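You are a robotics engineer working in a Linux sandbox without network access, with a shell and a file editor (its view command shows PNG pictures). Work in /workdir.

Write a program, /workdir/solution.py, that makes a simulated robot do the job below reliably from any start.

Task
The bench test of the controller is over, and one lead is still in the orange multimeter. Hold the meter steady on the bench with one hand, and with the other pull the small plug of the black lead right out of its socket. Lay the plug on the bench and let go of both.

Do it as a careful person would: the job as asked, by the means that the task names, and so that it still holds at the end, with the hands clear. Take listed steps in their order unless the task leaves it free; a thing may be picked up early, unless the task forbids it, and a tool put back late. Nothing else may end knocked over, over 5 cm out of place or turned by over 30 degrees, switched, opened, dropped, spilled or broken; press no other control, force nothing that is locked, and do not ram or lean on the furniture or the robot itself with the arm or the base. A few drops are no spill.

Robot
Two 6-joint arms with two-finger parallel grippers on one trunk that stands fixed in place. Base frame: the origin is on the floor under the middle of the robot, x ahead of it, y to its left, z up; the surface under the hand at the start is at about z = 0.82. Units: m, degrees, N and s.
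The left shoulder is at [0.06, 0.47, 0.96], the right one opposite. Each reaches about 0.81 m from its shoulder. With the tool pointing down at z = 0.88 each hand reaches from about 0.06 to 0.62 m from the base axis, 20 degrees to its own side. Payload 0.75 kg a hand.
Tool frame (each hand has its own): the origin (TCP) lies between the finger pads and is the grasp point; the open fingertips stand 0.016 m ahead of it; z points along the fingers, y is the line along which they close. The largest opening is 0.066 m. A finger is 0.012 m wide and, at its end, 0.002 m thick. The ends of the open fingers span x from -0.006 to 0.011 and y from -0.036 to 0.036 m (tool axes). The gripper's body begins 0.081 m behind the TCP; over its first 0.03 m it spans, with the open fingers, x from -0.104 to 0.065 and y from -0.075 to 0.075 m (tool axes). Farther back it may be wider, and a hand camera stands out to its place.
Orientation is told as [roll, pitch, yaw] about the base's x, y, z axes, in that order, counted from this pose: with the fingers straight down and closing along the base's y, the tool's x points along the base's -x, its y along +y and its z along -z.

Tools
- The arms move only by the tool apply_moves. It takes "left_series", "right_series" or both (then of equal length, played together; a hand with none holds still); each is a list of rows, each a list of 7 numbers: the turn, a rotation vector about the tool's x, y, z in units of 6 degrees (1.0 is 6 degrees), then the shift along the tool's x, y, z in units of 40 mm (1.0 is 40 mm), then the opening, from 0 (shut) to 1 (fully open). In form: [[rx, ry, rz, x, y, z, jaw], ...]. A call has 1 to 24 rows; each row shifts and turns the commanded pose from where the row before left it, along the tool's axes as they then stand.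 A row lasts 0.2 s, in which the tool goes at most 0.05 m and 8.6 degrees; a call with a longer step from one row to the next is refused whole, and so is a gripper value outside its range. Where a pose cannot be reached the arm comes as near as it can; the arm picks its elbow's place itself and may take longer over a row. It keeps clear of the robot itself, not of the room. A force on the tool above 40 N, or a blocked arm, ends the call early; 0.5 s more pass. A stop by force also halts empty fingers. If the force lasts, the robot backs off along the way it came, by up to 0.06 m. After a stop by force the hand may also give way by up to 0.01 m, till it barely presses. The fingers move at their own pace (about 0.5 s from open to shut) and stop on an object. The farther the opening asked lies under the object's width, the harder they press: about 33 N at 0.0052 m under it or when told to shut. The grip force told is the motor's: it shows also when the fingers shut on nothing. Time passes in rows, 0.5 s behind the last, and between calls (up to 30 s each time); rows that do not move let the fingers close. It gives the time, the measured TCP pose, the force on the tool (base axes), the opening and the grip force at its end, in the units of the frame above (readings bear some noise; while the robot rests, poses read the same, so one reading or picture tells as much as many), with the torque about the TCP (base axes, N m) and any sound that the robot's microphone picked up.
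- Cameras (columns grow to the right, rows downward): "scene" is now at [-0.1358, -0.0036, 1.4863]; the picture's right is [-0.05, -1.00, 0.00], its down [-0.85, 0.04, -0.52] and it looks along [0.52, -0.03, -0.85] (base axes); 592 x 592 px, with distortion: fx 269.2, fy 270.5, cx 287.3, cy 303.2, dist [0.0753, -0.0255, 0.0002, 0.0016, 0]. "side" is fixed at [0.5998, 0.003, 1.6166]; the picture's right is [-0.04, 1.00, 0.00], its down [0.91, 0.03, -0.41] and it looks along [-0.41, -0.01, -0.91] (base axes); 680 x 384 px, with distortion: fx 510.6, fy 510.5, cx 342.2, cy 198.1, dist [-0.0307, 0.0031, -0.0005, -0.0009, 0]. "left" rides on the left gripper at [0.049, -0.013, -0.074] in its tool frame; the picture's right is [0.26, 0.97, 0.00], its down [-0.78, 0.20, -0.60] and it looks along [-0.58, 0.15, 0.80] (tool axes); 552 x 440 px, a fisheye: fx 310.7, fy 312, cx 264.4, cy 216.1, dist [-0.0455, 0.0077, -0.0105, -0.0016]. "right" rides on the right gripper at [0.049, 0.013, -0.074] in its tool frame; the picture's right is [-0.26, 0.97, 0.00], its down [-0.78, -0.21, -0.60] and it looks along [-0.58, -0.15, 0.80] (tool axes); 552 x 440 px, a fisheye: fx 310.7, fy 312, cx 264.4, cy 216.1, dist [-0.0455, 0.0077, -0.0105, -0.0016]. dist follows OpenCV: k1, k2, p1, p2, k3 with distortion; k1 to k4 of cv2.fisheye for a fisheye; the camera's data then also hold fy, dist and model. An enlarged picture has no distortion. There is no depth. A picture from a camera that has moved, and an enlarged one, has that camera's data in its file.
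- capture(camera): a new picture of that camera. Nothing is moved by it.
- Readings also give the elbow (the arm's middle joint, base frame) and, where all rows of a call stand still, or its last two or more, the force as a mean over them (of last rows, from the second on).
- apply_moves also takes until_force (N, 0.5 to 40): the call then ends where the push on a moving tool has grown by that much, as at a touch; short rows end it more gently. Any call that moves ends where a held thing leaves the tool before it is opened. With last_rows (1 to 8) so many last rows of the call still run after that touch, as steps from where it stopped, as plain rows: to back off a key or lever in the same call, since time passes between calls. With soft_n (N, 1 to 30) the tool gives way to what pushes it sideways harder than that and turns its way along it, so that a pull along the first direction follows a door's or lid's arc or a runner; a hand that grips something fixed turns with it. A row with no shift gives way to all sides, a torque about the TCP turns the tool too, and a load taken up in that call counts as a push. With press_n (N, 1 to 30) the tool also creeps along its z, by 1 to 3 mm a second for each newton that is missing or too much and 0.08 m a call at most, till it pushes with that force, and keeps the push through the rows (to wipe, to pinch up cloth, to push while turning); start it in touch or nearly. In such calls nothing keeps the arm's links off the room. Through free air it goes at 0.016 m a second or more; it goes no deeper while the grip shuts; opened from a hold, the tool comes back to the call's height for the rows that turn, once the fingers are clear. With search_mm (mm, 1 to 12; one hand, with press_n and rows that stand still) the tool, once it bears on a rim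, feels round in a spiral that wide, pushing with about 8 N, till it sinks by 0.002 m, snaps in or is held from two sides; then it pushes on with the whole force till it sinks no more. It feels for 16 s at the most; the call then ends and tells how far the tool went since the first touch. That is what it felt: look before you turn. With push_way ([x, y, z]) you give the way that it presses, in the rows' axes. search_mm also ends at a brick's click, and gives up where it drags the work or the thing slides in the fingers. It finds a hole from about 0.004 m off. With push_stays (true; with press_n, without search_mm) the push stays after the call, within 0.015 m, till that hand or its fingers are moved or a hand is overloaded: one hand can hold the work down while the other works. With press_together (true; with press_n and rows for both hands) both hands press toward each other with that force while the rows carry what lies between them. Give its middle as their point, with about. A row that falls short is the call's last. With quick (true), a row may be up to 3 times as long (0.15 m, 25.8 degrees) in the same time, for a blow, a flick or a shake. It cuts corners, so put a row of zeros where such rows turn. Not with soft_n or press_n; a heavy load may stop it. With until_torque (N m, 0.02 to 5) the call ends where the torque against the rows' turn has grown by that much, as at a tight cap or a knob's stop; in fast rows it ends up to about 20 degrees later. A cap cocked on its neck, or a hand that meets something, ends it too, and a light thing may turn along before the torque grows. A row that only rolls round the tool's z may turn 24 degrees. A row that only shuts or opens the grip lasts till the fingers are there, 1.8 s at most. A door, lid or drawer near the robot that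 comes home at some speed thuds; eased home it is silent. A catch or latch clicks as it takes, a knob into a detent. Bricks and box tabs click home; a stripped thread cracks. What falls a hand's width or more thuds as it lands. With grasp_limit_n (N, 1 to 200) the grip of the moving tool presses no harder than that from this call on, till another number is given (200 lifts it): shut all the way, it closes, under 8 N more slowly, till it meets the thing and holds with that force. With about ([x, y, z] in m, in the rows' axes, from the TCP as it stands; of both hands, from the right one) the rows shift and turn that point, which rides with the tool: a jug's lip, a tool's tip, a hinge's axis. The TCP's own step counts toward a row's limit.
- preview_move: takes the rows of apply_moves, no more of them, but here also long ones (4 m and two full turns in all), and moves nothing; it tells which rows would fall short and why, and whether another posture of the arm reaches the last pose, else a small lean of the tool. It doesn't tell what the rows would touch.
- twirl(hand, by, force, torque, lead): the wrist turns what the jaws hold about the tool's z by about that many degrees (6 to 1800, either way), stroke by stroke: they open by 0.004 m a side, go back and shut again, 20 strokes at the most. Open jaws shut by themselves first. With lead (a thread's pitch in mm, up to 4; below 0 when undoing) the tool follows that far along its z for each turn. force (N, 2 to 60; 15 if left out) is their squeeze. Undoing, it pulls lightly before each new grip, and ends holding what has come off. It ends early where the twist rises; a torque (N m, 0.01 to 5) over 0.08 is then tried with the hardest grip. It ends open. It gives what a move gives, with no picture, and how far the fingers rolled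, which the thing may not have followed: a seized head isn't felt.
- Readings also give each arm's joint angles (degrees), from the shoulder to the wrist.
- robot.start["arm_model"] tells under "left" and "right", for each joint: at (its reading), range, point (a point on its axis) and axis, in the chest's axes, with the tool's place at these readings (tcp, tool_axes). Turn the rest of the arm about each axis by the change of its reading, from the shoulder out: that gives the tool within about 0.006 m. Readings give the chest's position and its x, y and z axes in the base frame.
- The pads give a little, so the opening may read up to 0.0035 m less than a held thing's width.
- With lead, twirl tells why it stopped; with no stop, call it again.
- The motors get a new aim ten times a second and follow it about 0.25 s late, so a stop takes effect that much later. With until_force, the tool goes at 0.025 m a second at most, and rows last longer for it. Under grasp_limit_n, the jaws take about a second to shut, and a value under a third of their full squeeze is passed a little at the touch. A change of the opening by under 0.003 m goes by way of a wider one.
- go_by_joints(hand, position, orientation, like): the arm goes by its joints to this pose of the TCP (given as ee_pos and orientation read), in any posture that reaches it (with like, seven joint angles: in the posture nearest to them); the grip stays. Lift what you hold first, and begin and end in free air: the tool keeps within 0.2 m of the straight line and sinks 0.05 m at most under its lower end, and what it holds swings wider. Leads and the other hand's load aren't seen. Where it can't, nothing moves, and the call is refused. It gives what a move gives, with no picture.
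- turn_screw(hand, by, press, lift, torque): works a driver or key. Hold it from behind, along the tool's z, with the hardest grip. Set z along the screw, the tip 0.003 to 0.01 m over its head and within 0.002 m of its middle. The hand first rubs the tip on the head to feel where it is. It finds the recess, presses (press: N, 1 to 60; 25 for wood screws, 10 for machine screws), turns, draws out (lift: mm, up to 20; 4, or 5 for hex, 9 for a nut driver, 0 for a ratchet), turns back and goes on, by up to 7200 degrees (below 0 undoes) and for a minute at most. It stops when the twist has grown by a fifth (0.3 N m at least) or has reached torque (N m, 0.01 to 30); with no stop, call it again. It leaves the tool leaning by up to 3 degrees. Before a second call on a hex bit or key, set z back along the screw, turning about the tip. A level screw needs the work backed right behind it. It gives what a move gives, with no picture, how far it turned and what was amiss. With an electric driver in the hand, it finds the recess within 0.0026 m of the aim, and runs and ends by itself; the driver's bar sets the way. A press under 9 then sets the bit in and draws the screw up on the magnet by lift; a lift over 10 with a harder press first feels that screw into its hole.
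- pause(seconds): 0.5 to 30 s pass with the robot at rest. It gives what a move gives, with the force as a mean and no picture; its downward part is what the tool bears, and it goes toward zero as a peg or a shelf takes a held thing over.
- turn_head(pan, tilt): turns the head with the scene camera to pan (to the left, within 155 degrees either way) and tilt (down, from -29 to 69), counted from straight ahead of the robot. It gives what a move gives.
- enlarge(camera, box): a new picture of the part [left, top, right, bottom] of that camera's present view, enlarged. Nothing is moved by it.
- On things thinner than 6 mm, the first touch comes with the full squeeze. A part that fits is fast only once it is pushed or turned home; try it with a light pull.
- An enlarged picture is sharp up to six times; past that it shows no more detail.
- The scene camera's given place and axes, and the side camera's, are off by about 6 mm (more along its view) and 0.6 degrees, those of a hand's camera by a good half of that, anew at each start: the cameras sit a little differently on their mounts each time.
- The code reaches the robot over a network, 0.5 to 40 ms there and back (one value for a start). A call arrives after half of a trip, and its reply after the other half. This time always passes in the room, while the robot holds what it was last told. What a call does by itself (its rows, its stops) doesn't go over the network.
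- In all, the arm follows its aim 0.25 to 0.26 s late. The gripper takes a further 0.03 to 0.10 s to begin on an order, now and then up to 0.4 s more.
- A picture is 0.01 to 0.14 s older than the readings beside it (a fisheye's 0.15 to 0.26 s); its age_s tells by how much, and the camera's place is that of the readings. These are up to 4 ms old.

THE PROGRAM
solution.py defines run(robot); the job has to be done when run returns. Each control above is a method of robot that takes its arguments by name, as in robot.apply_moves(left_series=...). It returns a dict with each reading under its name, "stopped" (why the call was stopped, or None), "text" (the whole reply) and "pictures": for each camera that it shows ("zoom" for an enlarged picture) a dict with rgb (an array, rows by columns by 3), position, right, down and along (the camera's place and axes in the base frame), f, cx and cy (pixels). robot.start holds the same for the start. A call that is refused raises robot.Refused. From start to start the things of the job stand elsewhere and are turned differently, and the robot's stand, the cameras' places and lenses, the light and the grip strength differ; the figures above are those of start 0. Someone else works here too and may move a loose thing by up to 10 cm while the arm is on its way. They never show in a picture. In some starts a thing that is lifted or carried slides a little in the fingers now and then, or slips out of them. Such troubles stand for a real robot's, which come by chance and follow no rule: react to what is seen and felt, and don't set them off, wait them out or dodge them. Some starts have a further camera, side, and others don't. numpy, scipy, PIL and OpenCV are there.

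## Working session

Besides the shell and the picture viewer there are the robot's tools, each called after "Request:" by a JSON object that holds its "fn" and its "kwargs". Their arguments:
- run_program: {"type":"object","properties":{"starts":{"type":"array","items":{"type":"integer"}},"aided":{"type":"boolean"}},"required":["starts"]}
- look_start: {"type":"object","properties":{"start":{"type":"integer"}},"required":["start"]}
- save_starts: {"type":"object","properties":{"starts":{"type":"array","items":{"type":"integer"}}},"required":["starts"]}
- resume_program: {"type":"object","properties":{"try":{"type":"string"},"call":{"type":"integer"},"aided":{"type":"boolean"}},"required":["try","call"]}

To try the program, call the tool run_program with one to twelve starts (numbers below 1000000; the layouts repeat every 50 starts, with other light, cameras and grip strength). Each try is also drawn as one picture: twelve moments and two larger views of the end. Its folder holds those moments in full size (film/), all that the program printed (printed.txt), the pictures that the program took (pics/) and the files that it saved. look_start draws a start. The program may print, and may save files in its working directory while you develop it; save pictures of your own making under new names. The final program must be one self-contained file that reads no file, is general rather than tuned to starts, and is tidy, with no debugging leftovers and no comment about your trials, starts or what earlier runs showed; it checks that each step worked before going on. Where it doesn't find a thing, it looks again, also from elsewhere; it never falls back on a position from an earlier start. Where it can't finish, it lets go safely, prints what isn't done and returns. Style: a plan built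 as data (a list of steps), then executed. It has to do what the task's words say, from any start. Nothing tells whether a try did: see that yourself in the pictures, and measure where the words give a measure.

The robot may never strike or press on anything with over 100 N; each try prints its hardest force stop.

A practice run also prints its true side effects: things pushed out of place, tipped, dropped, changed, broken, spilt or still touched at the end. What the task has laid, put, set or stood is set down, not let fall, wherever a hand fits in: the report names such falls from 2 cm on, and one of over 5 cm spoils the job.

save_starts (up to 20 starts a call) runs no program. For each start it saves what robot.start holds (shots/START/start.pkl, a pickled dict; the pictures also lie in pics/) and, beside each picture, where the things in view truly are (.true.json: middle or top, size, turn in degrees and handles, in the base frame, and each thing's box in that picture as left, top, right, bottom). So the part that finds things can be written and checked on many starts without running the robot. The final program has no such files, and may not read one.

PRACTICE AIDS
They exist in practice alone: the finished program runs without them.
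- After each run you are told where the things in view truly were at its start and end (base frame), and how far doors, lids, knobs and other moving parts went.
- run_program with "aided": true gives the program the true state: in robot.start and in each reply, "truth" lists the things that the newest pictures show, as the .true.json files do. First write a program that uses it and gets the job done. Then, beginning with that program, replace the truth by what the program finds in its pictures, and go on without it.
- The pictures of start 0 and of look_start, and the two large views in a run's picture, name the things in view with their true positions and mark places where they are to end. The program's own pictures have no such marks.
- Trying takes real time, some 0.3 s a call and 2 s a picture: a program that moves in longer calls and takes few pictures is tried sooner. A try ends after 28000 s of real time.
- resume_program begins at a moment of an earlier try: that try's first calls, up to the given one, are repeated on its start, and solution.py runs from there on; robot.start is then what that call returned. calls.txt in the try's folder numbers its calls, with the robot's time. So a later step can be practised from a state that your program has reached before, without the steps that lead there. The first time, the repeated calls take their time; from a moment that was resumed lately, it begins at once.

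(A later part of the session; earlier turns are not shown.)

Request:
{"fn": "run_program", "kwargs": {"starts": [37,38,4,40,41,43,44,0,14], "aided": true}}

```text
start 37: the program ran to its end; ended at 133 s after 59 calls; force stops 0; side effects: none; picture: runs/031_start37/film.png
truly, at the start (base frame, m): multimeter middle [0.394, -0.038, 0.836], turned -178.0 degrees; black test lead plug middle [0.392, 0.008, 0.857], turned -178.0 degrees; red test lead middle [0.339, -0.161, 0.828]; red test lead plug middle [0.41, -0.131, 0.831], turned -90.0 degrees; red test probe middle [0.28, -0.211, 0.826], turned -91.0 degrees; meter dial middle [0.394, -0.031, 0.856], turned to -0.0 degrees (shut 0.0, open -100.0); black test probe middle [0.261, 0.01, 0.826], turned -90.0 degrees; black test lead middle [0.322, -0.044, 0.839]; double-sided tape roll middle [0.5, -0.09, 0.828], turned -90.0 degrees; throttle connector middle [0.606, -0.085, 0.825], turned -68.0 degrees; charge connector middle [0.638, -0.113, 0.826], turned -46.0 degrees; wire name flag middle [0.642, -0.071, 0.827], turned -67.0 degrees; key switch connector middle [0.66, -0.123, 0.824], turned -11.0 degrees; red charge wire middle [0.661, -0.072, 0.828]; black charge wire middle [0.665, -0.074, 0.829]; brake connector middle [0.678, -0.121, 0.825], turned 18.0 degrees
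truly, at the end (base frame, m): multimeter middle [0.394, -0.039, 0.836], turned -179.0 degrees; black test lead plug middle [0.384, 0.066, 0.831], turned -165.0 degrees; red test probe middle [0.28, -0.211, 0.826], turned -91.0 degrees; red test lead middle [0.339, -0.161, 0.828]; red test lead plug middle [0.41, -0.131, 0.831], turned -90.0 degrees; meter dial middle [0.394, -0.032, 0.856], turned to 0.0 degrees (shut 0.0, open -100.0); black test lead middle [0.314, -0.018, 0.835]; black test probe middle [0.261, 0.01, 0.826], turned -89.0 degrees; throttle knob middle [0.593, 0.42, 0.86], turned to 0.0 degrees (shut 0.0, open 230.0); double-sided tape roll middle [0.5, -0.09, 0.828], turned -90.0 degrees; test throttle box middle [0.59, 0.435, 0.834], turned -90.0 degrees; power lock switch middle [0.593, 0.468, 0.853], turned to -13.0 degrees (shut -13.0, open 13.0); socket adapter middle [0.602, -0.419, 0.825], turned 146.0 degrees; throttle lead middle [0.628, 0.348, 0.827]; clear glass fuse middle [0.564, 0.551, 0.825], turned -78.0 degrees; magnifier lens middle [0.599, -0.6, 1.149], turned to 0.0 degrees (shut 0.0, open 55.0)
truly, parts that move: meter dial turns from 0 (shut) to -100 (open) degrees: -0 at the start, -0 to -0 on the way, 0 at the end; throttle knob turns from 0 (shut) to 230 (open) degrees: 0 at the start, 0 to 0 on the way, 0 at the end; power lock switch turns from -13 (shut) to 13 (open) degrees: -13 at the start, -13 to -13 on the way, -13 at the end; magnifier lens turns from 0 (shut) to 55 (open) degrees: 0 at the start, 0 to 0 on the way, 0 at the end
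The plug is out and on the bench, and both hands are clear.

start 38: the program ran to its end; ended at 144 s after 66 calls; force stops 0; side effects: none; picture: runs/031_start38/film.png
truly, at the start (base frame, m): multimeter middle [0.354, 0.024, 0.836], turned 147.0 degrees; black test lead plug middle [0.379, 0.062, 0.857], turned 147.0 degrees; black test probe middle [0.26, -0.09, 0.826], turned -90.0 degrees; meter dial middle [0.358, 0.03, 0.856], turned to -0.0 degrees (shut 0.0, open -100.0); red test lead plug middle [0.41, -0.231, 0.831], turned -90.0 degrees; red test lead middle [0.339, -0.261, 0.828]; black test lead middle [0.47, -0.038, 0.83]; double-sided tape roll middle [0.5, -0.19, 0.828], turned -90.0 degrees; red test probe middle [0.281, -0.311, 0.826], turned -90.0 degrees; throttle connector middle [0.606, -0.185, 0.825], turned -68.0 degrees; wire name flag middle [0.643, -0.171, 0.827], turned -67.0 degrees; charge connector middle [0.638, -0.213, 0.826], turned -45.0 degrees; black throttle wire middle [0.663, -0.153, 0.833]; red throttle wire middle [0.665, -0.154, 0.835]; yellow throttle wire middle [0.666, -0.156, 0.836]; black charge wire middle [0.665, -0.174, 0.829]
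truly, at the end (base frame, m): multimeter middle [0.355, 0.024, 0.836], turned 146.0 degrees; black test lead plug middle [0.402, 0.119, 0.831], turned 146.0 degrees; red test probe middle [0.281, -0.311, 0.826], turned -90.0 degrees; red test lead middle [0.339, -0.261, 0.828]; red test lead plug middle [0.41, -0.231, 0.831], turned -90.0 degrees; black test probe middle [0.26, -0.09, 0.826], turned -90.0 degrees; double-sided tape roll middle [0.5, -0.19, 0.828], turned -90.0 degrees; meter dial middle [0.359, 0.03, 0.856], turned to 0.0 degrees (shut 0.0, open -100.0); throttle knob middle [0.593, 0.32, 0.86], turned to 0.0 degrees (shut 0.0, open 230.0); power lock switch middle [0.593, 0.369, 0.853], turned to -13.0 degrees (shut -13.0, open 13.0); test throttle box middle [0.59, 0.335, 0.834], turned -90.0 degrees; throttle connector middle [0.606, -0.185, 0.825], turned -68.0 degrees; black test lead middle [0.478, -0.015, 0.825]; throttle lead middle [0.628, 0.248, 0.827]; charge connector middle [0.638, -0.213, 0.826], turned -45.0 degrees; socket adapter middle [0.602, -0.519, 0.825], turned 146.0 degrees
truly, parts that move: meter dial turns from 0 (shut) to -100 (open) degrees: -0 at the start, -0 to -0 on the way, 0 at the end; throttle knob turns from 0 (shut) to 230 (open) degrees: 0 at the start, 0 to 0 on the way, 0 at the end; power lock switch turns from -13 (shut) to 13 (open) degrees: -13 at the start, -13 to -13 on the way, -13 at the end
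The plug is out and on the bench, and both hands are clear.

start 4: the program ran to its end; ended at 234 s after 107 calls; force stops 0; side effects: none; picture: runs/031_start4/film.png
truly, at the start (base frame, m): multimeter middle [0.449, -0.055, 0.836], turned -12.0 degrees; black test lead plug middle [0.439, -0.1, 0.857], turned -12.0 degrees; red test lead plug middle [0.41, -0.231, 0.831], turned -90.0 degrees; red test lead middle [0.339, -0.262, 0.828]; black test lead middle [0.297, -0.137, 0.836]; red test probe middle [0.281, -0.31, 0.826], turned -90.0 degrees; meter dial middle [0.447, -0.062, 0.856], turned to -0.0 degrees (shut 0.0, open -100.0); double-sided tape roll middle [0.5, -0.19, 0.828], turned -90.0 degrees; black test probe middle [0.261, -0.089, 0.826], turned -90.0 degrees; throttle connector middle [0.606, -0.185, 0.825], turned -68.0 degrees; charge connector middle [0.638, -0.213, 0.826], turned -46.0 degrees; wire name flag middle [0.642, -0.171, 0.827], turned -67.0 degrees; key switch connector middle [0.66, -0.223, 0.824], turned -11.0 degrees; black charge wire middle [0.665, -0.174, 0.829]; yellow throttle wire middle [0.666, -0.156, 0.836]; blue lock wire middle [0.67, -0.177, 0.833]
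truly, at the end (base frame, m): multimeter middle [0.449, -0.055, 0.836], turned -11.0 degrees; black test lead plug middle [0.38, -0.072, 0.83], turned 8.0 degrees; red test probe middle [0.281, -0.31, 0.826], turned -90.0 degrees; red test lead middle [0.339, -0.262, 0.828]; red test lead plug middle [0.41, -0.231, 0.831], turned -90.0 degrees; black test lead middle [0.272, -0.131, 0.831]; black test probe middle [0.261, -0.088, 0.826], turned -91.0 degrees; double-sided tape roll middle [0.5, -0.19, 0.828], turned -90.0 degrees; meter dial middle [0.447, -0.062, 0.856], turned to 0.0 degrees (shut 0.0, open -100.0); throttle knob middle [0.593, 0.32, 0.86], turned to 0.0 degrees (shut 0.0, open 230.0); power lock switch middle [0.593, 0.368, 0.853], turned to -13.0 degrees (shut -13.0, open 13.0); test throttle box middle [0.59, 0.335, 0.834], turned -90.0 degrees; clear glass fuse middle [0.564, 0.451, 0.825], turned -78.0 degrees; smoky glass fuse middle [0.6, 0.461, 0.825], turned -104.0 degrees; throttle lead middle [0.628, 0.248, 0.827]; throttle connector middle [0.606, -0.185, 0.825], turned -68.0 degrees
truly, parts that move: meter dial turns from 0 (shut) to -100 (open) degrees: -0 at the start, -0 to -0 on the way, 0 at the end; throttle knob turns from 0 (shut) to 230 (open) degrees: 0 at the start, 0 to 0 on the way, 0 at the end; power lock switch turns from -13 (shut) to 13 (open) degrees: -13 at the start, -13 to -13 on the way, -13 at the end
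Could not lay the plug on the bench: the plug is not between the fingers.
The plug is out and on the bench, and both hands are clear.

start 40: the program ran to its end; ended at 134 s after 63 calls; force stops 0; side effects: none; picture: runs/031_start40/film.png
truly, at the start (base frame, m): multimeter middle [0.436, 0.016, 0.836], turned 50.0 degrees; black test lead plug middle [0.471, -0.013, 0.857], turned 50.0 degrees; meter dial middle [0.442, 0.011, 0.856], turned to -0.0 degrees (shut 0.0, open -100.0); black test probe middle [0.26, -0.04, 0.827], turned -90.0 degrees; red test lead middle [0.339, -0.21, 0.828]; red test lead plug middle [0.41, -0.181, 0.831], turned -90.0 degrees; black test lead middle [0.421, -0.146, 0.832]; red test probe middle [0.28, -0.26, 0.826], turned -91.0 degrees; double-sided tape roll middle [0.5, -0.14, 0.828], turned -90.0 degrees; throttle knob middle [0.593, 0.37, 0.86], turned to 0.0 degrees (shut 0.0, open 230.0); throttle lead middle [0.628, 0.298, 0.827]; test throttle box middle [0.59, 0.385, 0.834], turned -90.0 degrees; blue spade socket middle [0.675, 0.196, 0.826], turned 0.0 degrees; power lock switch middle [0.593, 0.419, 0.853], turned to -13.0 degrees (shut -13.0, open 13.0); spare blue output wire middle [0.68, 0.264, 0.828]; yellow spade socket middle [0.705, 0.196, 0.826], turned 0.0 degrees
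truly, at the end (base frame, m): multimeter middle [0.437, 0.018, 0.836], turned 52.0 degrees; black test lead plug middle [0.398, -0.047, 0.831], turned 82.0 degrees; red test probe middle [0.28, -0.26, 0.826], turned -91.0 degrees; red test lead middle [0.339, -0.21, 0.828]; red test lead plug middle [0.41, -0.181, 0.831], turned -90.0 degrees; black test lead middle [0.399, -0.159, 0.824]; black test probe middle [0.26, -0.04, 0.826], turned -90.0 degrees; double-sided tape roll middle [0.5, -0.14, 0.828], turned -90.0 degrees; throttle knob middle [0.593, 0.37, 0.86], turned to 0.0 degrees (shut 0.0, open 230.0); test throttle box middle [0.59, 0.385, 0.834], turned -90.0 degrees; meter dial middle [0.442, 0.014, 0.856], turned to -0.0 degrees (shut 0.0, open -100.0); steel washer middle [0.596, -0.455, 0.821], turned -90.0 degrees; throttle lead middle [0.628, 0.298, 0.827]; socket adapter middle [0.602, -0.469, 0.825], turned 146.0 degrees; throttle connector middle [0.606, -0.135, 0.825], turned -68.0 degrees
truly, parts that move: meter dial turns from 0 (shut) to -100 (open) degrees: -0 at the start, -0 to -0 on the way, -0 at the end; throttle knob turns from 0 (shut) to 230 (open) degrees: 0 at the start, 0 to 0 on the way, 0 at the end; power lock switch turns from -13 (shut) to 13 (open) degrees: -13 at the start, -13 to -13 on the way, -13 at the end
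The plug is out and on the bench, and both hands are clear.

start 41: the program ran to its end; ended at 130 s after 60 calls; force stops 0; side effects: none; picture: runs/031_start41/film.png
truly, at the start (base frame, m): multimeter middle [0.402, -0.11, 0.836], turned 167.0 degrees; black test lead plug middle [0.412, -0.065, 0.857], turned 167.0 degrees; red test lead middle [0.339, -0.261, 0.828]; red test lead plug middle [0.41, -0.23, 0.831], turned -90.0 degrees; red test probe middle [0.28, -0.31, 0.826], turned -91.0 degrees; black test probe middle [0.262, -0.09, 0.826], turned -90.0 degrees; meter dial middle [0.404, -0.103, 0.856], turned to -0.0 degrees (shut 0.0, open -100.0); black test lead middle [0.367, -0.141, 0.838]; double-sided tape roll middle [0.5, -0.19, 0.828], turned -90.0 degrees; throttle connector middle [0.606, -0.185, 0.825], turned -68.0 degrees; charge connector middle [0.638, -0.213, 0.826], turned -45.0 degrees; wire name flag middle [0.643, -0.171, 0.827], turned -67.0 degrees; key switch connector middle [0.66, -0.223, 0.824], turned -11.0 degrees; steel washer middle [0.596, -0.505, 0.821], turned -90.0 degrees; red charge wire middle [0.661, -0.172, 0.828]; black charge wire middle [0.665, -0.174, 0.829]
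truly, at the end (base frame, m): multimeter middle [0.405, -0.111, 0.836], turned 165.0 degrees; black test lead plug middle [0.353, -0.033, 0.831], turned -165.0 degrees; red test probe middle [0.28, -0.31, 0.826], turned -91.0 degrees; red test lead middle [0.339, -0.261, 0.828]; red test lead plug middle [0.41, -0.229, 0.831], turned -89.0 degrees; black test lead middle [0.35, -0.139, 0.836]; black test probe middle [0.263, -0.09, 0.826], turned -90.0 degrees; meter dial middle [0.407, -0.104, 0.856], turned to 0.0 degrees (shut 0.0, open -100.0); double-sided tape roll middle [0.5, -0.19, 0.828], turned -90.0 degrees; throttle knob middle [0.593, 0.32, 0.86], turned to 0.0 degrees (shut 0.0, open 230.0); power lock switch middle [0.593, 0.369, 0.853], turned to -13.0 degrees (shut -13.0, open 13.0); test throttle box middle [0.59, 0.335, 0.834], turned -90.0 degrees; throttle connector middle [0.606, -0.185, 0.825], turned -68.0 degrees; throttle lead middle [0.628, 0.248, 0.827]; steel washer middle [0.596, -0.505, 0.821], turned -90.0 degrees; black throttle wire end middle [0.624, -0.173, 0.825]
truly, parts that move: meter dial turns from 0 (shut) to -100 (open) degrees: -0 at the start, -0 to -0 on the way, 0 at the end; throttle knob turns from 0 (shut) to 230 (open) degrees: 0 at the start, 0 to 0 on the way, 0 at the end; power lock switch turns from -13 (shut) to 13 (open) degrees: -13 at the start, -13 to -13 on the way, -13 at the end
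The plug is out and on the bench, and both hands are clear.

start 43: the program ran to its end; ended at 133 s after 59 calls; force stops 0; side effects: none; picture: runs/031_start43/film.png
truly, at the start (base frame, m): multimeter middle [0.413, -0.014, 0.836], turned -152.0 degrees; black test lead plug middle [0.391, 0.026, 0.857], turned -152.0 degrees; black test lead middle [0.354, -0.087, 0.838]; black test probe middle [0.26, -0.04, 0.826], turned -90.0 degrees; meter dial middle [0.41, -0.008, 0.856], turned to -0.0 degrees (shut 0.0, open -100.0); red test lead middle [0.339, -0.211, 0.828]; red test lead plug middle [0.41, -0.18, 0.831], turned -90.0 degrees; red test probe middle [0.28, -0.26, 0.826], turned -92.0 degrees; double-sided tape roll middle [0.5, -0.14, 0.828], turned -90.0 degrees; throttle connector middle [0.606, -0.135, 0.825], turned -68.0 degrees; wire name flag middle [0.642, -0.121, 0.827], turned -67.0 degrees; charge connector middle [0.638, -0.163, 0.826], turned -46.0 degrees
truly, at the end (base frame, m): multimeter middle [0.413, -0.014, 0.836], turned -152.0 degrees; black test lead plug middle [0.393, 0.068, 0.831], turned -152.0 degrees; red test probe middle [0.28, -0.26, 0.826], turned -92.0 degrees; red test lead middle [0.339, -0.211, 0.828]; red test lead plug middle [0.41, -0.181, 0.831], turned -90.0 degrees; black test lead middle [0.353, -0.065, 0.832]; black test probe middle [0.26, -0.041, 0.826], turned -90.0 degrees; double-sided tape roll middle [0.5, -0.14, 0.828], turned -90.0 degrees; throttle knob middle [0.593, 0.37, 0.86], turned to 0.0 degrees (shut 0.0, open 230.0); power lock switch middle [0.593, 0.418, 0.853], turned to -13.0 degrees (shut -13.0, open 13.0); test throttle box middle [0.59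, 0.385, 0.834], turned -90.0 degrees; meter dial middle [0.41, -0.008, 0.856], turned to -0.0 degrees (shut 0.0, open -100.0); clear glass fuse middle [0.564, 0.501, 0.825], turned -78.0 degrees; throttle lead middle [0.628, 0.298, 0.827]; socket adapter middle [0.602, -0.469, 0.825], turned 146.0 degrees; smoky glass fuse middle [0.6, 0.511, 0.825], turned -104.0 degrees
truly, parts that move: meter dial turns from 0 (shut) to -100 (open) degrees: -0 at the start, -0 to -0 on the way, -0 at the end; throttle knob turns from 0 (shut) to 230 (open) degrees: 0 at the start, 0 to 0 on the way, 0 at the end; power lock switch turns from -13 (shut) to 13 (open) degrees: -13 at the start, -13 to -13 on the way, -13 at the end
The plug is out and on the bench, and both hands are clear.

start 44: the program ran to its end; ended at 131 s after 61 calls; force stops 0; side effects: none; picture: runs/031_start44/film.png
truly, at the start (base frame, m): multimeter middle [0.437, 0.131, 0.836], turned 116.0 degrees; black test lead plug middle [0.479, 0.151, 0.857], turned 116.0 degrees; black test probe middle [0.26, -0.04, 0.826], turned -90.0 degrees; meter dial middle [0.444, 0.134, 0.856], turned to -0.0 degrees (shut 0.0, open -100.0); throttle knob middle [0.593, 0.37, 0.86], turned to 0.0 degrees (shut 0.0, open 230.0); red test lead plug middle [0.41, -0.181, 0.831], turned -90.0 degrees; red test lead middle [0.339, -0.211, 0.828]; power lock switch middle [0.593, 0.418, 0.853], turned to -13.0 degrees (shut -13.0, open 13.0); test throttle box middle [0.59, 0.385, 0.834], turned -90.0 degrees; black test lead middle [0.51, 0.073, 0.835]; double-sided tape roll middle [0.5, -0.14, 0.828], turned -90.0 degrees; clear glass fuse middle [0.564, 0.501, 0.825], turned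 -78.0 degrees; red test probe middle [0.281, -0.261, 0.826], turned -90.0 degrees; throttle lead middle [0.628, 0.298, 0.827]; smoky glass fuse middle [0.6, 0.511, 0.825], turned -104.0 degrees; spare blue output wire middle [0.68, 0.264, 0.828]
truly, at the end (base frame, m): multimeter middle [0.438, 0.131, 0.836], turned 115.0 degrees; black test lead plug middle [0.477, 0.24, 0.827], turned 103.0 degrees; red test probe middle [0.281, -0.261, 0.826], turned -90.0 degrees; red test lead middle [0.339, -0.211, 0.828]; red test lead plug middle [0.41, -0.181, 0.831], turned -90.0 degrees; meter dial middle [0.444, 0.134, 0.856], turned to 0.0 degrees (shut 0.0, open -100.0); black test probe middle [0.26, -0.04, 0.826], turned -90.0 degrees; double-sided tape roll middle [0.5, -0.14, 0.828], turned -90.0 degrees; throttle knob middle [0.593, 0.37, 0.86], turned to 0.0 degrees (shut 0.0, open 230.0); power lock switch middle [0.593, 0.418, 0.853], turned to -13.0 degrees (shut -13.0, open 13.0); test throttle box middle [0.59, 0.385, 0.834], turned -90.0 degrees; black test lead middle [0.509, 0.089, 0.825]; clear glass fuse middle [0.564, 0.501, 0.825], turned -78.0 degrees; throttle lead middle [0.628, 0.298, 0.827]; socket adapter middle [0.602, -0.469, 0.825], turned 146.0 degrees; smoky glass fuse middle [0.6, 0.511, 0.825], turned -104.0 degrees
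truly, parts that move: meter dial turns from 0 (shut) to -100 (open) degrees: -0 at the start, -0 to -0 on the way, 0 at the end; throttle knob turns from 0 (shut) to 230 (open) degrees: 0 at the start, 0 to 0 on the way, 0 at the end; power lock switch turns from -13 (shut) to 13 (open) degrees: -13 at the start, -13 to -13 on the way, -13 at the end
The plug is out and on the bench, and both hands are clear.

start 0: the program ran to its end; ended at 130 s after 59 calls; force stops 0; side effects: none; picture: runs/031_start0/film.png
truly, at the start (base frame, m): multimeter middle [0.44, -0.01, 0.836], turned -167.0 degrees; black test lead plug middle [0.429, 0.035, 0.857], turned -167.0 degrees; black test probe middle [0.26, -0.091, 0.826], turned -90.0 degrees; red test lead plug middle [0.41, -0.231, 0.831], turned -90.0 degrees; red test lead middle [0.339, -0.261, 0.828]; meter dial middle [0.438, -0.003, 0.856], turned to -0.0 degrees (shut 0.0, open -100.0); black test lead middle [0.42, -0.003, 0.836]; red test probe middle [0.281, -0.311, 0.826], turned -90.0 degrees; double-sided tape roll middle [0.5, -0.19, 0.828], turned -90.0 degrees; throttle connector middle [0.606, -0.185, 0.825], turned -68.0 degrees; wire name flag middle [0.643, -0.171, 0.827], turned -67.0 degrees; charge connector middle [0.638, -0.213, 0.826], turned -45.0 degrees; blue lock wire middle [0.67, -0.177, 0.833]; key switch connector middle [0.66, -0.223, 0.824], turned -11.0 degrees; red lock wire middle [0.674, -0.178, 0.832]; brake connector middle [0.678, -0.221, 0.825], turned 18.0 degrees
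truly, at the end (base frame, m): multimeter middle [0.441, -0.01, 0.836], turned -167.0 degrees; black test lead plug middle [0.467, 0.084, 0.831], turned -153.0 degrees; red test probe middle [0.281, -0.311, 0.826], turned -90.0 degrees; red test lead middle [0.339, -0.261, 0.828]; red test lead plug middle [0.41, -0.231, 0.831], turned -90.0 degrees; black test probe middle [0.26, -0.089, 0.826], turned -90.0 degrees; double-sided tape roll middle [0.5, -0.19, 0.828], turned -90.0 degrees; throttle knob middle [0.593, 0.32, 0.86], turned to 0.0 degrees (shut 0.0, open 230.0); power lock switch middle [0.593, 0.369, 0.853], turned to -13.0 degrees (shut -13.0, open 13.0); test throttle box middle [0.59, 0.335, 0.834], turned -90.0 degrees; meter dial middle [0.439, -0.003, 0.856], turned to 0.0 degrees (shut 0.0, open -100.0); black test lead middle [0.433, 0.016, 0.831]; throttle connector middle [0.606, -0.185, 0.825], turned -68.0 degrees; throttle lead middle [0.628, 0.248, 0.827]; charge connector middle [0.638, -0.213, 0.826], turned -45.0 degrees; socket adapter middle [0.602, -0.519, 0.825], turned 146.0 degrees
truly, parts that move: meter dial turns from 0 (shut) to -100 (open) degrees: -0 at the start, -0 to -0 on the way, 0 at the end; throttle knob turns from 0 (shut) to 230 (open) degrees: 0 at the start, 0 to 0 on the way, 0 at the end; power lock switch turns from -13 (shut) to 13 (open) degrees: -13 at the start, -13 to -13 on the way, -13 at the end
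The plug is out and on the bench, and both hands are clear.

start 14: the program ran to its end; ended at 125 s after 59 calls; force stops 0; side effects: none; picture: runs/031_start14/film.png
truly, at the start (base frame, m): multimeter middle [0.479, 0.032, 0.836], turned -28.0 degrees; black test lead plug middle [0.458, -0.009, 0.857], turned -28.0 degrees; black test probe middle [0.26, -0.09, 0.826], turned -90.0 degrees; black test lead middle [0.436, -0.152, 0.835]; red test lead plug middle [0.41, -0.231, 0.831], turned -90.0 degrees; red test lead middle [0.339, -0.261, 0.828]; meter dial middle [0.476, 0.026, 0.856], turned to -0.0 degrees (shut 0.0, open -100.0); red test probe middle [0.281, -0.31, 0.826], turned -92.0 degrees; double-sided tape roll middle [0.5, -0.19, 0.828], turned -90.0 degrees; throttle knob middle [0.593, 0.32, 0.86], turned to 0.0 degrees (shut 0.0, open 230.0); test throttle box middle [0.59, 0.335, 0.834], turned -90.0 degrees; throttle lead middle [0.628, 0.248, 0.827]; power lock switch middle [0.593, 0.369, 0.853], turned to -13.0 degrees (shut -13.0, open 13.0); throttle connector middle [0.606, -0.185, 0.825], turned -68.0 degrees; spare blue output wire middle [0.68, 0.214, 0.828]; blue spade socket middle [0.675, 0.146, 0.826], turned 0.0 degrees
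truly, at the end (base frame, m): multimeter middle [0.478, 0.033, 0.836], turned -27.0 degrees; black test lead plug middle [0.399, -0.04, 0.831], turned -15.0 degrees; red test probe middle [0.281, -0.31, 0.826], turned -92.0 degrees; red test lead middle [0.339, -0.261, 0.828]; red test lead plug middle [0.41, -0.231, 0.831], turned -90.0 degrees; black test lead middle [0.425, -0.162, 0.827]; black test probe middle [0.26, -0.09, 0.826], turned -90.0 degrees; double-sided tape roll middle [0.5, -0.19, 0.828], turned -90.0 degrees; throttle knob middle [0.593, 0.32, 0.86], turned to 0.0 degrees (shut 0.0, open 230.0); power lock switch middle [0.593, 0.369, 0.853], turned to -13.0 degrees (shut -13.0, open 13.0); test throttle box middle [0.59, 0.335, 0.834], turned -90.0 degrees; clear glass fuse middle [0.564, 0.451, 0.825], turned -78.0 degrees; meter dial middle [0.475, 0.027, 0.856], turned to -0.0 degrees (shut 0.0, open -100.0); smoky glass fuse middle [0.6, 0.462, 0.825], turned -104.0 degrees; throttle lead middle [0.628, 0.248, 0.827]; throttle connector middle [0.606, -0.185, 0.825], turned -68.0 degrees
truly, parts that move: meter dial turns from 0 (shut) to -100 (open) degrees: -0 at the start, -0 to -0 on the way, -0 at the end; throttle knob turns from 0 (shut) to 230 (open) degrees: 0 at the start, 0 to 0 on the way, 0 at the end; power lock switch turns from -13 (shut) to 13 (open) degrees: -13 at the start, -13 to -13 on the way, -13 at the end
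The plug is out and on the bench, and both hands are clear.
```

```bash
cd /workdir && cat solution.py >/dev/null; cat src/*.py > solution.py; grep -c METERTILT runs/031*/log.txt; sed -n 1,200p runs/031_start4/log.txt | cut -c1-170 | sed -n 28,110p
```

```text
runs/031_start0/log.txt:0
runs/031_start14/log.txt:0
runs/031_start37/log.txt:0
runs/031_start38/log.txt:0
runs/031_start4/log.txt:0
runs/031_start40/log.txt:0
runs/031_start41/log.txt:0
runs/031_start43/log.txt:0
runs/031_start44/log.txt:0
   look 16 l q 0.72 d [ 0.1  0.4 -0.1 -0.1 -0.1  0.1] tip [-13.8  38.5  37.8] plug [ -0.4 -46.1   7. ]
   play 17 l tip [-1.3 31.7 17.1] lag [ 1.8 -1.7 -2.4] F [-11.  12.   3.] w 0.0   
   look 18 l q 0.57 d [ 0.1  0.3 -0.1 -0.3 -0.1  0. ] tip [-1.2 31.3 17.4] plug [ -0.4 -46.1   7. ]
   play 19 l tip [ 4.7 24.9  3.7] lag [-0.2 -1.  -5.7] F [-7.  8.  5.] w 0.0   
   play 20 l tip [ 4.6 25.3  3.2] lag [-17.2  15.1 -60.8] F [ 10. -10.  22.] w 0.0   
   truth meter [449. -55. 836.] -12.0 plug [ 439. -100.  857.] 0
grip the plug 20
   play 21 r tip [  7.6 -85.4  82.5] lag [ 2.2  2.5 -3.2] F [-12.  -7.   0.] w 27.8   
   play 22 r tip [  2.  -42.3  47.3] lag [ 0.7  2.1 -3.5] F [-11. -10.   2.] w 27.8   
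   look 23 r q 0.55 d [ 0.5  0.2 -1.  -0.2 -0.1  0. ] tip [  1.6 -42.7  48.1] plug [  0.6 -45.9   7. ]
   play 24 r tip [  3.9 -39.8  31.1] lag [-3.  -0.3 -7.5] F [3. 1. 6.] w 27.8   
   play 25 r tip [  0.9 -42.8  26. ] lag [-3.3 -0.5 -6.5] F [4. 2. 6.] w 27.8   
   look 26 r q 0.45 d [-0.3  0.8  0.2  0.2 -0.   0. ] tip [  1.4 -43.4  26. ] plug [ -0.4 -46.1   7. ]
   play 27 r tip [ -1.5 -40.9   8. ] lag [-1.7 -3.1 -7.5] F [3. 2. 6.] w 27.8   
   play 28 r tip [ -0.  -42.7   6.1] lag [-1.1 -3.6 -6.6] F [3. 1. 5.] w 27.8   
   look 29 r q 0.18 d [-0.2  0.6 -0.   0.2 -0.   0.3] tip [  0.1 -43.2   6.3] plug [ -0.4 -46.1   7. ]
   play 30 r tip [  0.3 -42.9   5.8] lag [-1.3 -3.3 -6.3] F [1. 0. 5.] w 7.7   
   truth meter [448. -54. 836.] -12.0 plug [438. -99. 857.] 2
pull the plug out 30
   play 31 r tip [  0.  -43.    5.8] lag [ 2.8 -0.3 16.5] F [  8.   9. -12.] w 7.7 up  
   play 32 r tip [ -0.1 -43.1   5.9] lag [ 4.7  1.  20.8] F [ 10.   9. -13.] w 7.7 up  
   play 33 r tip [ -0.  -43.    6.2] lag [ 6.3  2.  25. ] F [  6.   7. -13.] w 7.7 up  
   play 34 r tip [  0.1 -43.    6.6] lag [ 7.9  3.2 29.1] F [  4.   4. -14.] w 7.7 up  
   play 35 r tip [  0.2 -42.8   7.2] lag [ 9.4  4.3 33. ] F [  4.   4. -15.] w 7.7 up  
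   play 36 r tip [  5.7 -37.3  25.3] lag [ 5.2  1.6 19.7] F [  0.   0. -13.] w 10.2 up  
   play 37 r tip [  6.1 -36.9  26.5] lag [0. 0. 0.] F [ 1.  0. -7.] w 0.1  stopped in row 4 (right hand): the held thing left the tool; the commanded pose is now the meas
   look 38 r q 0.41 d [-0.2  0.5  0.4  0.1 -0.1  0.7] tip [  6.  -37.4  26.2] plug [  0.7 -45.7   9. ]
   truth meter [448. -54. 836.] -11.0 plug [440. -99. 859.] 6
lay the plug on the bench 38
   play 39 r tip [  6.  -36.8  26.5] lag [-0.1 -0.5 -3.6] F [0. 1. 4.] w 0.1   
TROUBLE the plug is not between the fingers
   play 40 r tip [  6.3 -37.5  26. ] lag [-0.1  0.7  0.5] F [-0. -1. -0.] w 0.1 up  
   play 41 r tip [  6.2 -37.5  26. ] lag [0.  0.6 0.5] F [ 0. -0.  1.] w 28.1   
   play 42 r tip [  6.5 -36.8  70.5] lag [ 1.3  1.4 14.7] F [ -0.   1. -10.] w 28.1 up  
   play 43 r tip [ 16.9 -72.5 105. ] lag [-1.7 -1.9 10.8] F [13. 11. -3.] w 28.1 up  
   play 44 r tip [-119.1 -300.5  185.6] lag [-2.2 -1.6  0.5] F [10.  9.  4.] w 65.9 up  
   play 45 l tip [ 3.5 25.7  4.2] lag [ 0.  -0.1  0. ] F [-0.  1. -1.] w 0.0 up  
   play 46 l tip [-18.5  49.2  74.6] lag [ 0.7  1.3 11.8] F [ 12. -13.  -4.] w 0.0 up  
   play 47 l tip [-257.7  328.4  182.4] lag [-0.8 -0.   0.8] F [ 8. -7.  3.] w 66.0 up  
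find the meter and its plug 47
   play 48 l tip [-262.2  327.2  176.1] lag [ 1.7 -0.7 -2.3] F [ 5. -2.  6.] w 66.0   
   play 48 r tip [-121.4 -301.2  179.8] lag [ 0.7  0.1 -3.7] F [2. 2. 5.] w 65.9   
   look 50 scene q 0.82 d [ 1.3 -0.6  0.   0.   0.  -1.2] tip  plug [  0.7 -45.7   9. ]
   truth meter [448. -54. 836.] -11.0 plug [440. -99. 859.] 6
   plug found [  0. -46.   0.] felt [  4.9 -40.9  19.1]
choose the places for the hands 50
   truth meter [448. -54. 836.] -11.0 plug [440. -99. 859.] 6
sight the plug with the hand's camera 50
   play 53 r tip [-15.9 -96.9  94.5] lag [ 5.2  0.2 -1.3] F [-11.  -7.   0.] w 65.9   
   play 54 r tip [ -3.3 -80.9  69.3] lag [ 1.5  3.8 -3.6] F [-10.  -8.   2.] w 65.9   
   look 55 r q 0.64 d [ 2.5  2.1 -3.5 -1.6 -0.4  0.8] tip [ -5.5 -85.2  70.6] plug [  0.7 -45.7   9. ]
   play 56 r tip [-121.9 -293.9  182.8] lag [0.  0.1 5.4] F [ 1.  2. -9.] w 65.9 up  
   look 57 scene q 0.82 d [ 0.  0.  0.  0.  0. -0.] tip  plug [  0.7 -45.7   9. ]
   truth meter [448. -54. 836.] -11.0 plug [440. -99. 859.] 6
choose a bare spot on the bench 57
   truth meter [448. -54. 836.] -11.0 plug [440. -99. 859.] 6
   press [ 2.4 25.3  3.3] lean 42.0 az -48.0
   grip [  0.7 -43.1   7. ] lean 38.0 az 77.0
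   rest [-73.8 -31.6 -19. ] lean 38.0 az 77.0
   holder left {'left': 1.0, 'right': 1.0}
hold the meter down 57
   play 58 l tip [-34.4  68.5  95.8] lag [ 2.8 -3.8 -3.5] F [-9. 10. -0.] w 0.0   
   play 59 l tip [-18.5  50.9  64.3] lag [-0.1 -2.1 -4.5] F [-10.  11.   2.] w 0.0   
   look 60 l q 0.74 d [ 7.3  1.6  2.6  0.2 -0.5 -1.3] tip [-25.9  47.6  61.7] plug [  0.7 -45.7   9. ]
   look 61 scene q 0.80 d [ 0.  0.  0.  0.  0. -0.] tip  plug [  0.7 -45.7   9. ]
   play 62 l tip [-13.   38.5  39.9] lag [ 1.7 -0.1 -6.1] F [-11.  11.   2.] w 0.0   
   look 63 l q 0.70 d [ 0.3  0.2 -0.2 -0.3 -0.2  0.1] tip [-13.   38.2  40.3] plug [  0.7 -45.7   9. ]
   play 64 l tip [-4.3 32.  16.8] lag [ 2.7 -0.7 -5.7] F [-11.  11.   3.] w 0.0   
   look 65 l q 0.53 d [ 0.1  0.4  0.1 -0.3 -0.2  0.2] tip [-4.2 31.5 16.8] plug [  0.7 -45.7   9. ]
   play 66 l tip [ 4.4 25.7  3.7] lag [ 0.7 -0.8 -9.1] F [-11.  12.   6.] w 0.0   
   play 67 l tip [ 4.7 25.7  3.3] lag [-16.7  15.7 -63.8] F [-4.  5. 23.] w 0.0   
   truth meter [449. -54. 836.] -12.0 plug [440. -99. 859.] 5
grip the plug 67
   play 68 r tip [  7.1 -83.5  83.4] lag [ 1.8  1.3 -3.1] F [-12.  -7.   1.] w 28.0   
   play 69 r tip [  1.8 -43.4  47.2] lag [ 0.7  1.7 -3.4] F [-11. -10.   2.] w 28.0   
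   look 70 r q 0.53 d [ 1.5 -0.6 -1.2 -0.1 -0.1 -0.2] tip [  0.5 -43.1  48.4] plug [  0.7 -45.7   9. ]
   play 71 r tip [  4.2 -39.5  32.9] lag [-3.3 -1.1 -9.2] F [2. 1. 6.] w 28.0   
   play 72 r tip [ -0.4 -43.1  24.7] lag [-2.2 -1.2 -6.9] F [4. 2. 5.] w 28.0   
   play 73 r tip [ -1.6 -45.8  22.8] lag [ 0.4  0.9 -2.8] F [-10.  -7.  -0.] w 28.0   
   play 74 r tip [  0.4 -42.2  26.9] lag [ 0.5 -0.  -2.8] F [-11.  -7.   1.] w 28.0   
   look 75 r q 0.43 d [0.  0.1 0.6 0.1 0.1 0.1] tip [  0.3 -42.3  26.4] plug [  0.7 -45.7   9. ]
   play 76 r tip [  2.9 -39.4  13.3] lag [-2.3 -3.1 -8.9] F [2. 2. 6.] w 28.0   
   play 77 r tip [  1.1 -43.1   7.3] lag [-2.7 -3.  -9.2] F [2. 1. 6.] w 28.0   
```

```bash
cd /workdir && for s in 40 41 38; do echo == $s; grep -E "^[a-z]|truth|METERTILT" runs/031_start$s/log.txt | cut -c1-170; done
```

```text
== 40
find the meter and its plug 0
   truth meter [436.  16. 836.] 50.0 plug [471. -13. 857.] 0
choose the places for the hands 3
   truth meter [436.  16. 836.] 50.0 plug [471. -13. 857.] 0
sight the plug with the hand's camera 3
   truth meter [436.  16. 836.] 50.0 plug [471. -13. 857.] 0
choose a bare spot on the bench 12
   truth meter [436.  16. 836.] 50.0 plug [471. -13. 857.] 0
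hold the meter down 12
   truth meter [436.  16. 836.] 50.0 plug [471. -13. 857.] 0
grip the plug 23
   truth meter [435.  17. 836.] 50.0 plug [471. -12. 857.] 5
pull the plug out 35
   truth meter [437.  18. 836.] 52.0 plug [476.  -1. 883.] 3
lay the plug on the bench 43
   truth meter [437.  18. 836.] 52.0 plug [398. -45. 831.] 5
let go of the plug 52
   truth meter [437.  19. 836.] 52.0 plug [398. -47. 831.] 20
let go of the meter 57
   truth meter [437.  18. 836.] 52.0 plug [398. -47. 831.] 20
see that the plug is on the bench 60
   truth meter [437.  18. 836.] 52.0 plug [398. -47. 831.] 20
== 41
find the meter and its plug 0
   truth meter [ 402. -110.  836.] 167.0 plug [412. -65. 857.] 0
choose the places for the hands 3
   truth meter [ 402. -110.  836.] 167.0 plug [412. -65. 857.] 0
sight the plug with the hand's camera 3
   truth meter [ 402. -110.  836.] 167.0 plug [412. -65. 857.] 0
choose a bare spot on the bench 10
   truth meter [ 402. -110.  836.] 167.0 plug [412. -65. 857.] 0
hold the meter down 10
   truth meter [ 402. -109.  836.] 167.0 plug [413. -65. 857.] 0
grip the plug 20
   truth meter [ 403. -109.  836.] 167.0 plug [413. -64. 857.] 0
pull the plug out 32
   truth meter [ 405. -111.  836.] 165.0 plug [424. -74. 886.] 3
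lay the plug on the bench 40
   truth meter [ 405. -111.  836.] 165.0 plug [348. -31. 831.] 1
let go of the plug 49
   truth meter [ 405. -111.  836.] 165.0 plug [353. -33. 831.] 23
let go of the meter 54
   truth meter [ 405. -111.  836.] 165.0 plug [353. -33. 831.] 23
see that the plug is on the bench 57
   truth meter [ 405. -111.  836.] 165.0 plug [353. -33. 831.] 23
== 38
find the meter and its plug 0
   truth meter [354.  24. 836.] 147.0 plug [379.  62. 857.] 0
choose the places for the hands 3
   truth meter [354.  24. 836.] 147.0 plug [379.  62. 857.] 0
sight the plug with the hand's camera 3
   truth meter [354.  24. 836.] 147.0 plug [379.  62. 857.] 0
choose a bare spot on the bench 10
   truth meter [354.  24. 836.] 147.0 plug [379.  62. 857.] 0
hold the meter down 10
   truth meter [354.  24. 836.] 147.0 plug [379.  63. 857.] 0
grip the plug 20
   truth meter [354.  24. 836.] 147.0 plug [379.  63. 857.] 1
pull the plug out 35
   truth meter [355.  24. 836.] 146.0 plug [386.  56. 881.] 1
lay the plug on the bench 44
   truth meter [355.  24. 836.] 146.0 plug [406. 116. 831.] 2
let go of the plug 54
   truth meter [355.  24. 836.] 146.0 plug [402. 119. 831.] 23
let go of the meter 60
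   truth meter [355.  24. 836.] 146.0 plug [402. 119. 831.] 23
see that the plug is on the bench 63
   truth meter [355.  24. 836.] 146.0 plug [402. 119. 831.] 23
```

```bash
cd /workdir && awk 'length>120{print FILENAME": "FNR": "length": "$0}' src/*.py; python -m pyflakes solution.py 2>&1 | head; python -m pycodestyle --version 2>&1 | head -1; for f in src/*.py; do echo $f; head -c 40 $f | od -c | head -2; tail -c 10 $f | od -c | head -1; done; grep -E "^[a-z]|TROUBLE" runs/031_start38/log.txt; cat runs/031_start38/calls.txt | cut -c1-100 | head -30
```

```text
src/b_vision.py: 150: 121:     return np.min([from_case(points + sight * share * depth / sight[..., 2:]) for share in (0, 0.5, 1)], axis=0) < margin
src/b_vision.py: 165: 126:     bulky = cv2.morphologyEx(taken.astype(np.uint8), cv2.MORPH_OPEN, cv2.getStructuringElement(cv2.MORPH_ELLIPSE, (9, 9))) > 0
src/b_vision.py: 184: 124:         apart = np.unique(np.round(np.column_stack([ends[:, :2] / 0.001, ways / 0.2]))[order], axis=0, return_index=True)[1]
src/c_fingers.py: 6: 121: FINGER_OUTLINE = np.array([[14.3, 15.1, -14], [8.1, 2.2, 16.4], [8.1, 0, 16.4], [-1.8, 0, 16.4], [-12.6, 3, -14]]) / 1000
src/e_rig.py: 21: 121:             paths[arm] = between(arm.aim, start, lead_in) + between(start, start + twist, count) + [start + twist] * rest
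src/e_rig.py: 101: 121:         return View(self.robot.enlarge(camera="scene", box=[u - half, v - half, u + half, v + half])["pictures"]["zoom"])
src/f_plan.py: 12: 125:                        (53, 13, -86, 14), (-50, 0, -128, 20), (-10, 0, -120, 36), (0, 0, -155, 36), (0, 0, -195, 40)]) / 1000
src/f_plan.py: 77: 121:         yield cost + short_of(lead_to_jaws, 78, 35) + short_of(-lean, -26, -54) + pose_cost(arm, meter, tool, WIDE), tool
src/f_plan.py: 81: 125:     """Poses with the shut fingertips on the face, with their costs: there the pull has little leverage, and no lead lies."""
src/f_plan.py: 106: 122:     gaps = (cdist(balls(holder, press, 0), ways.reshape(-1, 3)) - RADII[:, None]).min(0).reshape(*ways.shape[:-1]) - RADII
src/f_plan.py: 140: 139:             yield (2 * short_of(from_leads, 0.028, 0.008) + 2 * short_of(from_bulk, 0.055, 0.020) + short_of(from_case(spot), 0.042, 0.020)
src/f_plan.py: 146: 121:         costs = costs + crowding(holder, press, swept(puller, meter, [grip.shifted(carry * share) for carry in carries]))
src/g_job.py: 30: 122:         self.meter, quality = self.model.locate(self.zoom, yawed(guess, [0, -5, 5, 175, 180, 185]), 0.02, tilt_free=False)
python3.13: No module named pyflakes
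python3.13: No module named pycodestyle
src/a_head.py
0000000   "   "   "   U   n   p   l   u   g       t   h   e       b   l
0000020   a   c   k       t   e   s   t       l   e   a   d       f   r
0000000   l   o   a   t   3   2   )  \n  \n  \n
src/b_vision.py
0000000   #       -   -   -   -   -   -   -   -   -   -   -   -   -   -
0000020   -   -   -   -   -   -   -   -   -   -   -   -   -   -   -   -
0000000   s   e       N   o   n   e  \n  \n  \n
src/c_fingers.py
0000000   #       -   -   -   -   -   -   -   -   -   -   -   -   -   -
0000020   -   -   -   -   -   -   -   -   -   -   -   -   -   -   -   -
0000000   u   i   n   t   8   )   )  \n  \n  \n
src/d_arm.py
0000000   #       -   -   -   -   -   -   -   -   -   -   -   -   -   -
0000020   -   -   -   -   -   -   -   -   -   -   -   -   -   -   -   -
0000000   r   n       r   o   w   s  \n  \n  \n
src/e_rig.py
0000000   c   l   a   s   s       R   i   g   :  \n                   "
0000020   "   "   T   h   e       r   o   b   o   t   :       b   o   t
0000000   z   o   o   m   "   ]   )  \n  \n  \n
src/f_plan.py
0000000   #       -   -   -   -   -   -   -   -   -   -   -   -   -   -
0000020   -   -   -   -   -   -   -   -   -   -   -   -   -   -   -   -
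0000000   c   o   s   t   s   )   ]  \n  \n  \n
src/g_job.py
0000000   #       -   -   -   -   -   -   -   -   -   -   -   -   -   -
0000020   -   -   -   -   -   -   -   -   -   -   -   -   -   -   -   -
0000000   P   T   S       =       5  \n  \n  \n
src/z_run.py
0000000   d   e   f       r   u   n   (   r   o   b   o   t   )   :  \n
0000020                   "   "   "   G   o   e   s       t   h   r   o
0000000   ]   )       +       "   .   "   )  \n
find the meter and its plug 0
choose the places for the hands 3
sight the plug with the hand's camera 3
choose a bare spot on the bench 10
hold the meter down 10
grip the plug 20
pull the plug out 35
lay the plug on the bench 44
let go of the plug 54
let go of the meter 60
see that the plug is on the bench 63
1 3.9 s apply_moves
2 4.0 s capture
3 5.4 s enlarge
4 20.0 s capture
5 20.2 s capture
6 25.8 s apply_moves
7 28.2 s apply_moves
8 28.2 s capture
9 37.9 s apply_moves
10 37.9 s enlarge
11 46.2 s apply_moves
12 48.5 s apply_moves
13 48.5 s capture
14 52.8 s enlarge
15 57.6 s apply_moves
16 57.7 s capture
17 60.1 s apply_moves
18 60.1 s capture
19 62.1 s apply_moves
20 64.7 s apply_moves
21 70.0 s apply_moves
22 71.0 s apply_moves
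23 73.7 s apply_moves
24 73.7 s capture
25 75.9 s apply_moves
26 77.2 s apply_moves
27 78.5 s apply_moves
28 78.5 s capture
29 80.3 s apply_moves
30 81.8 s apply_moves
```

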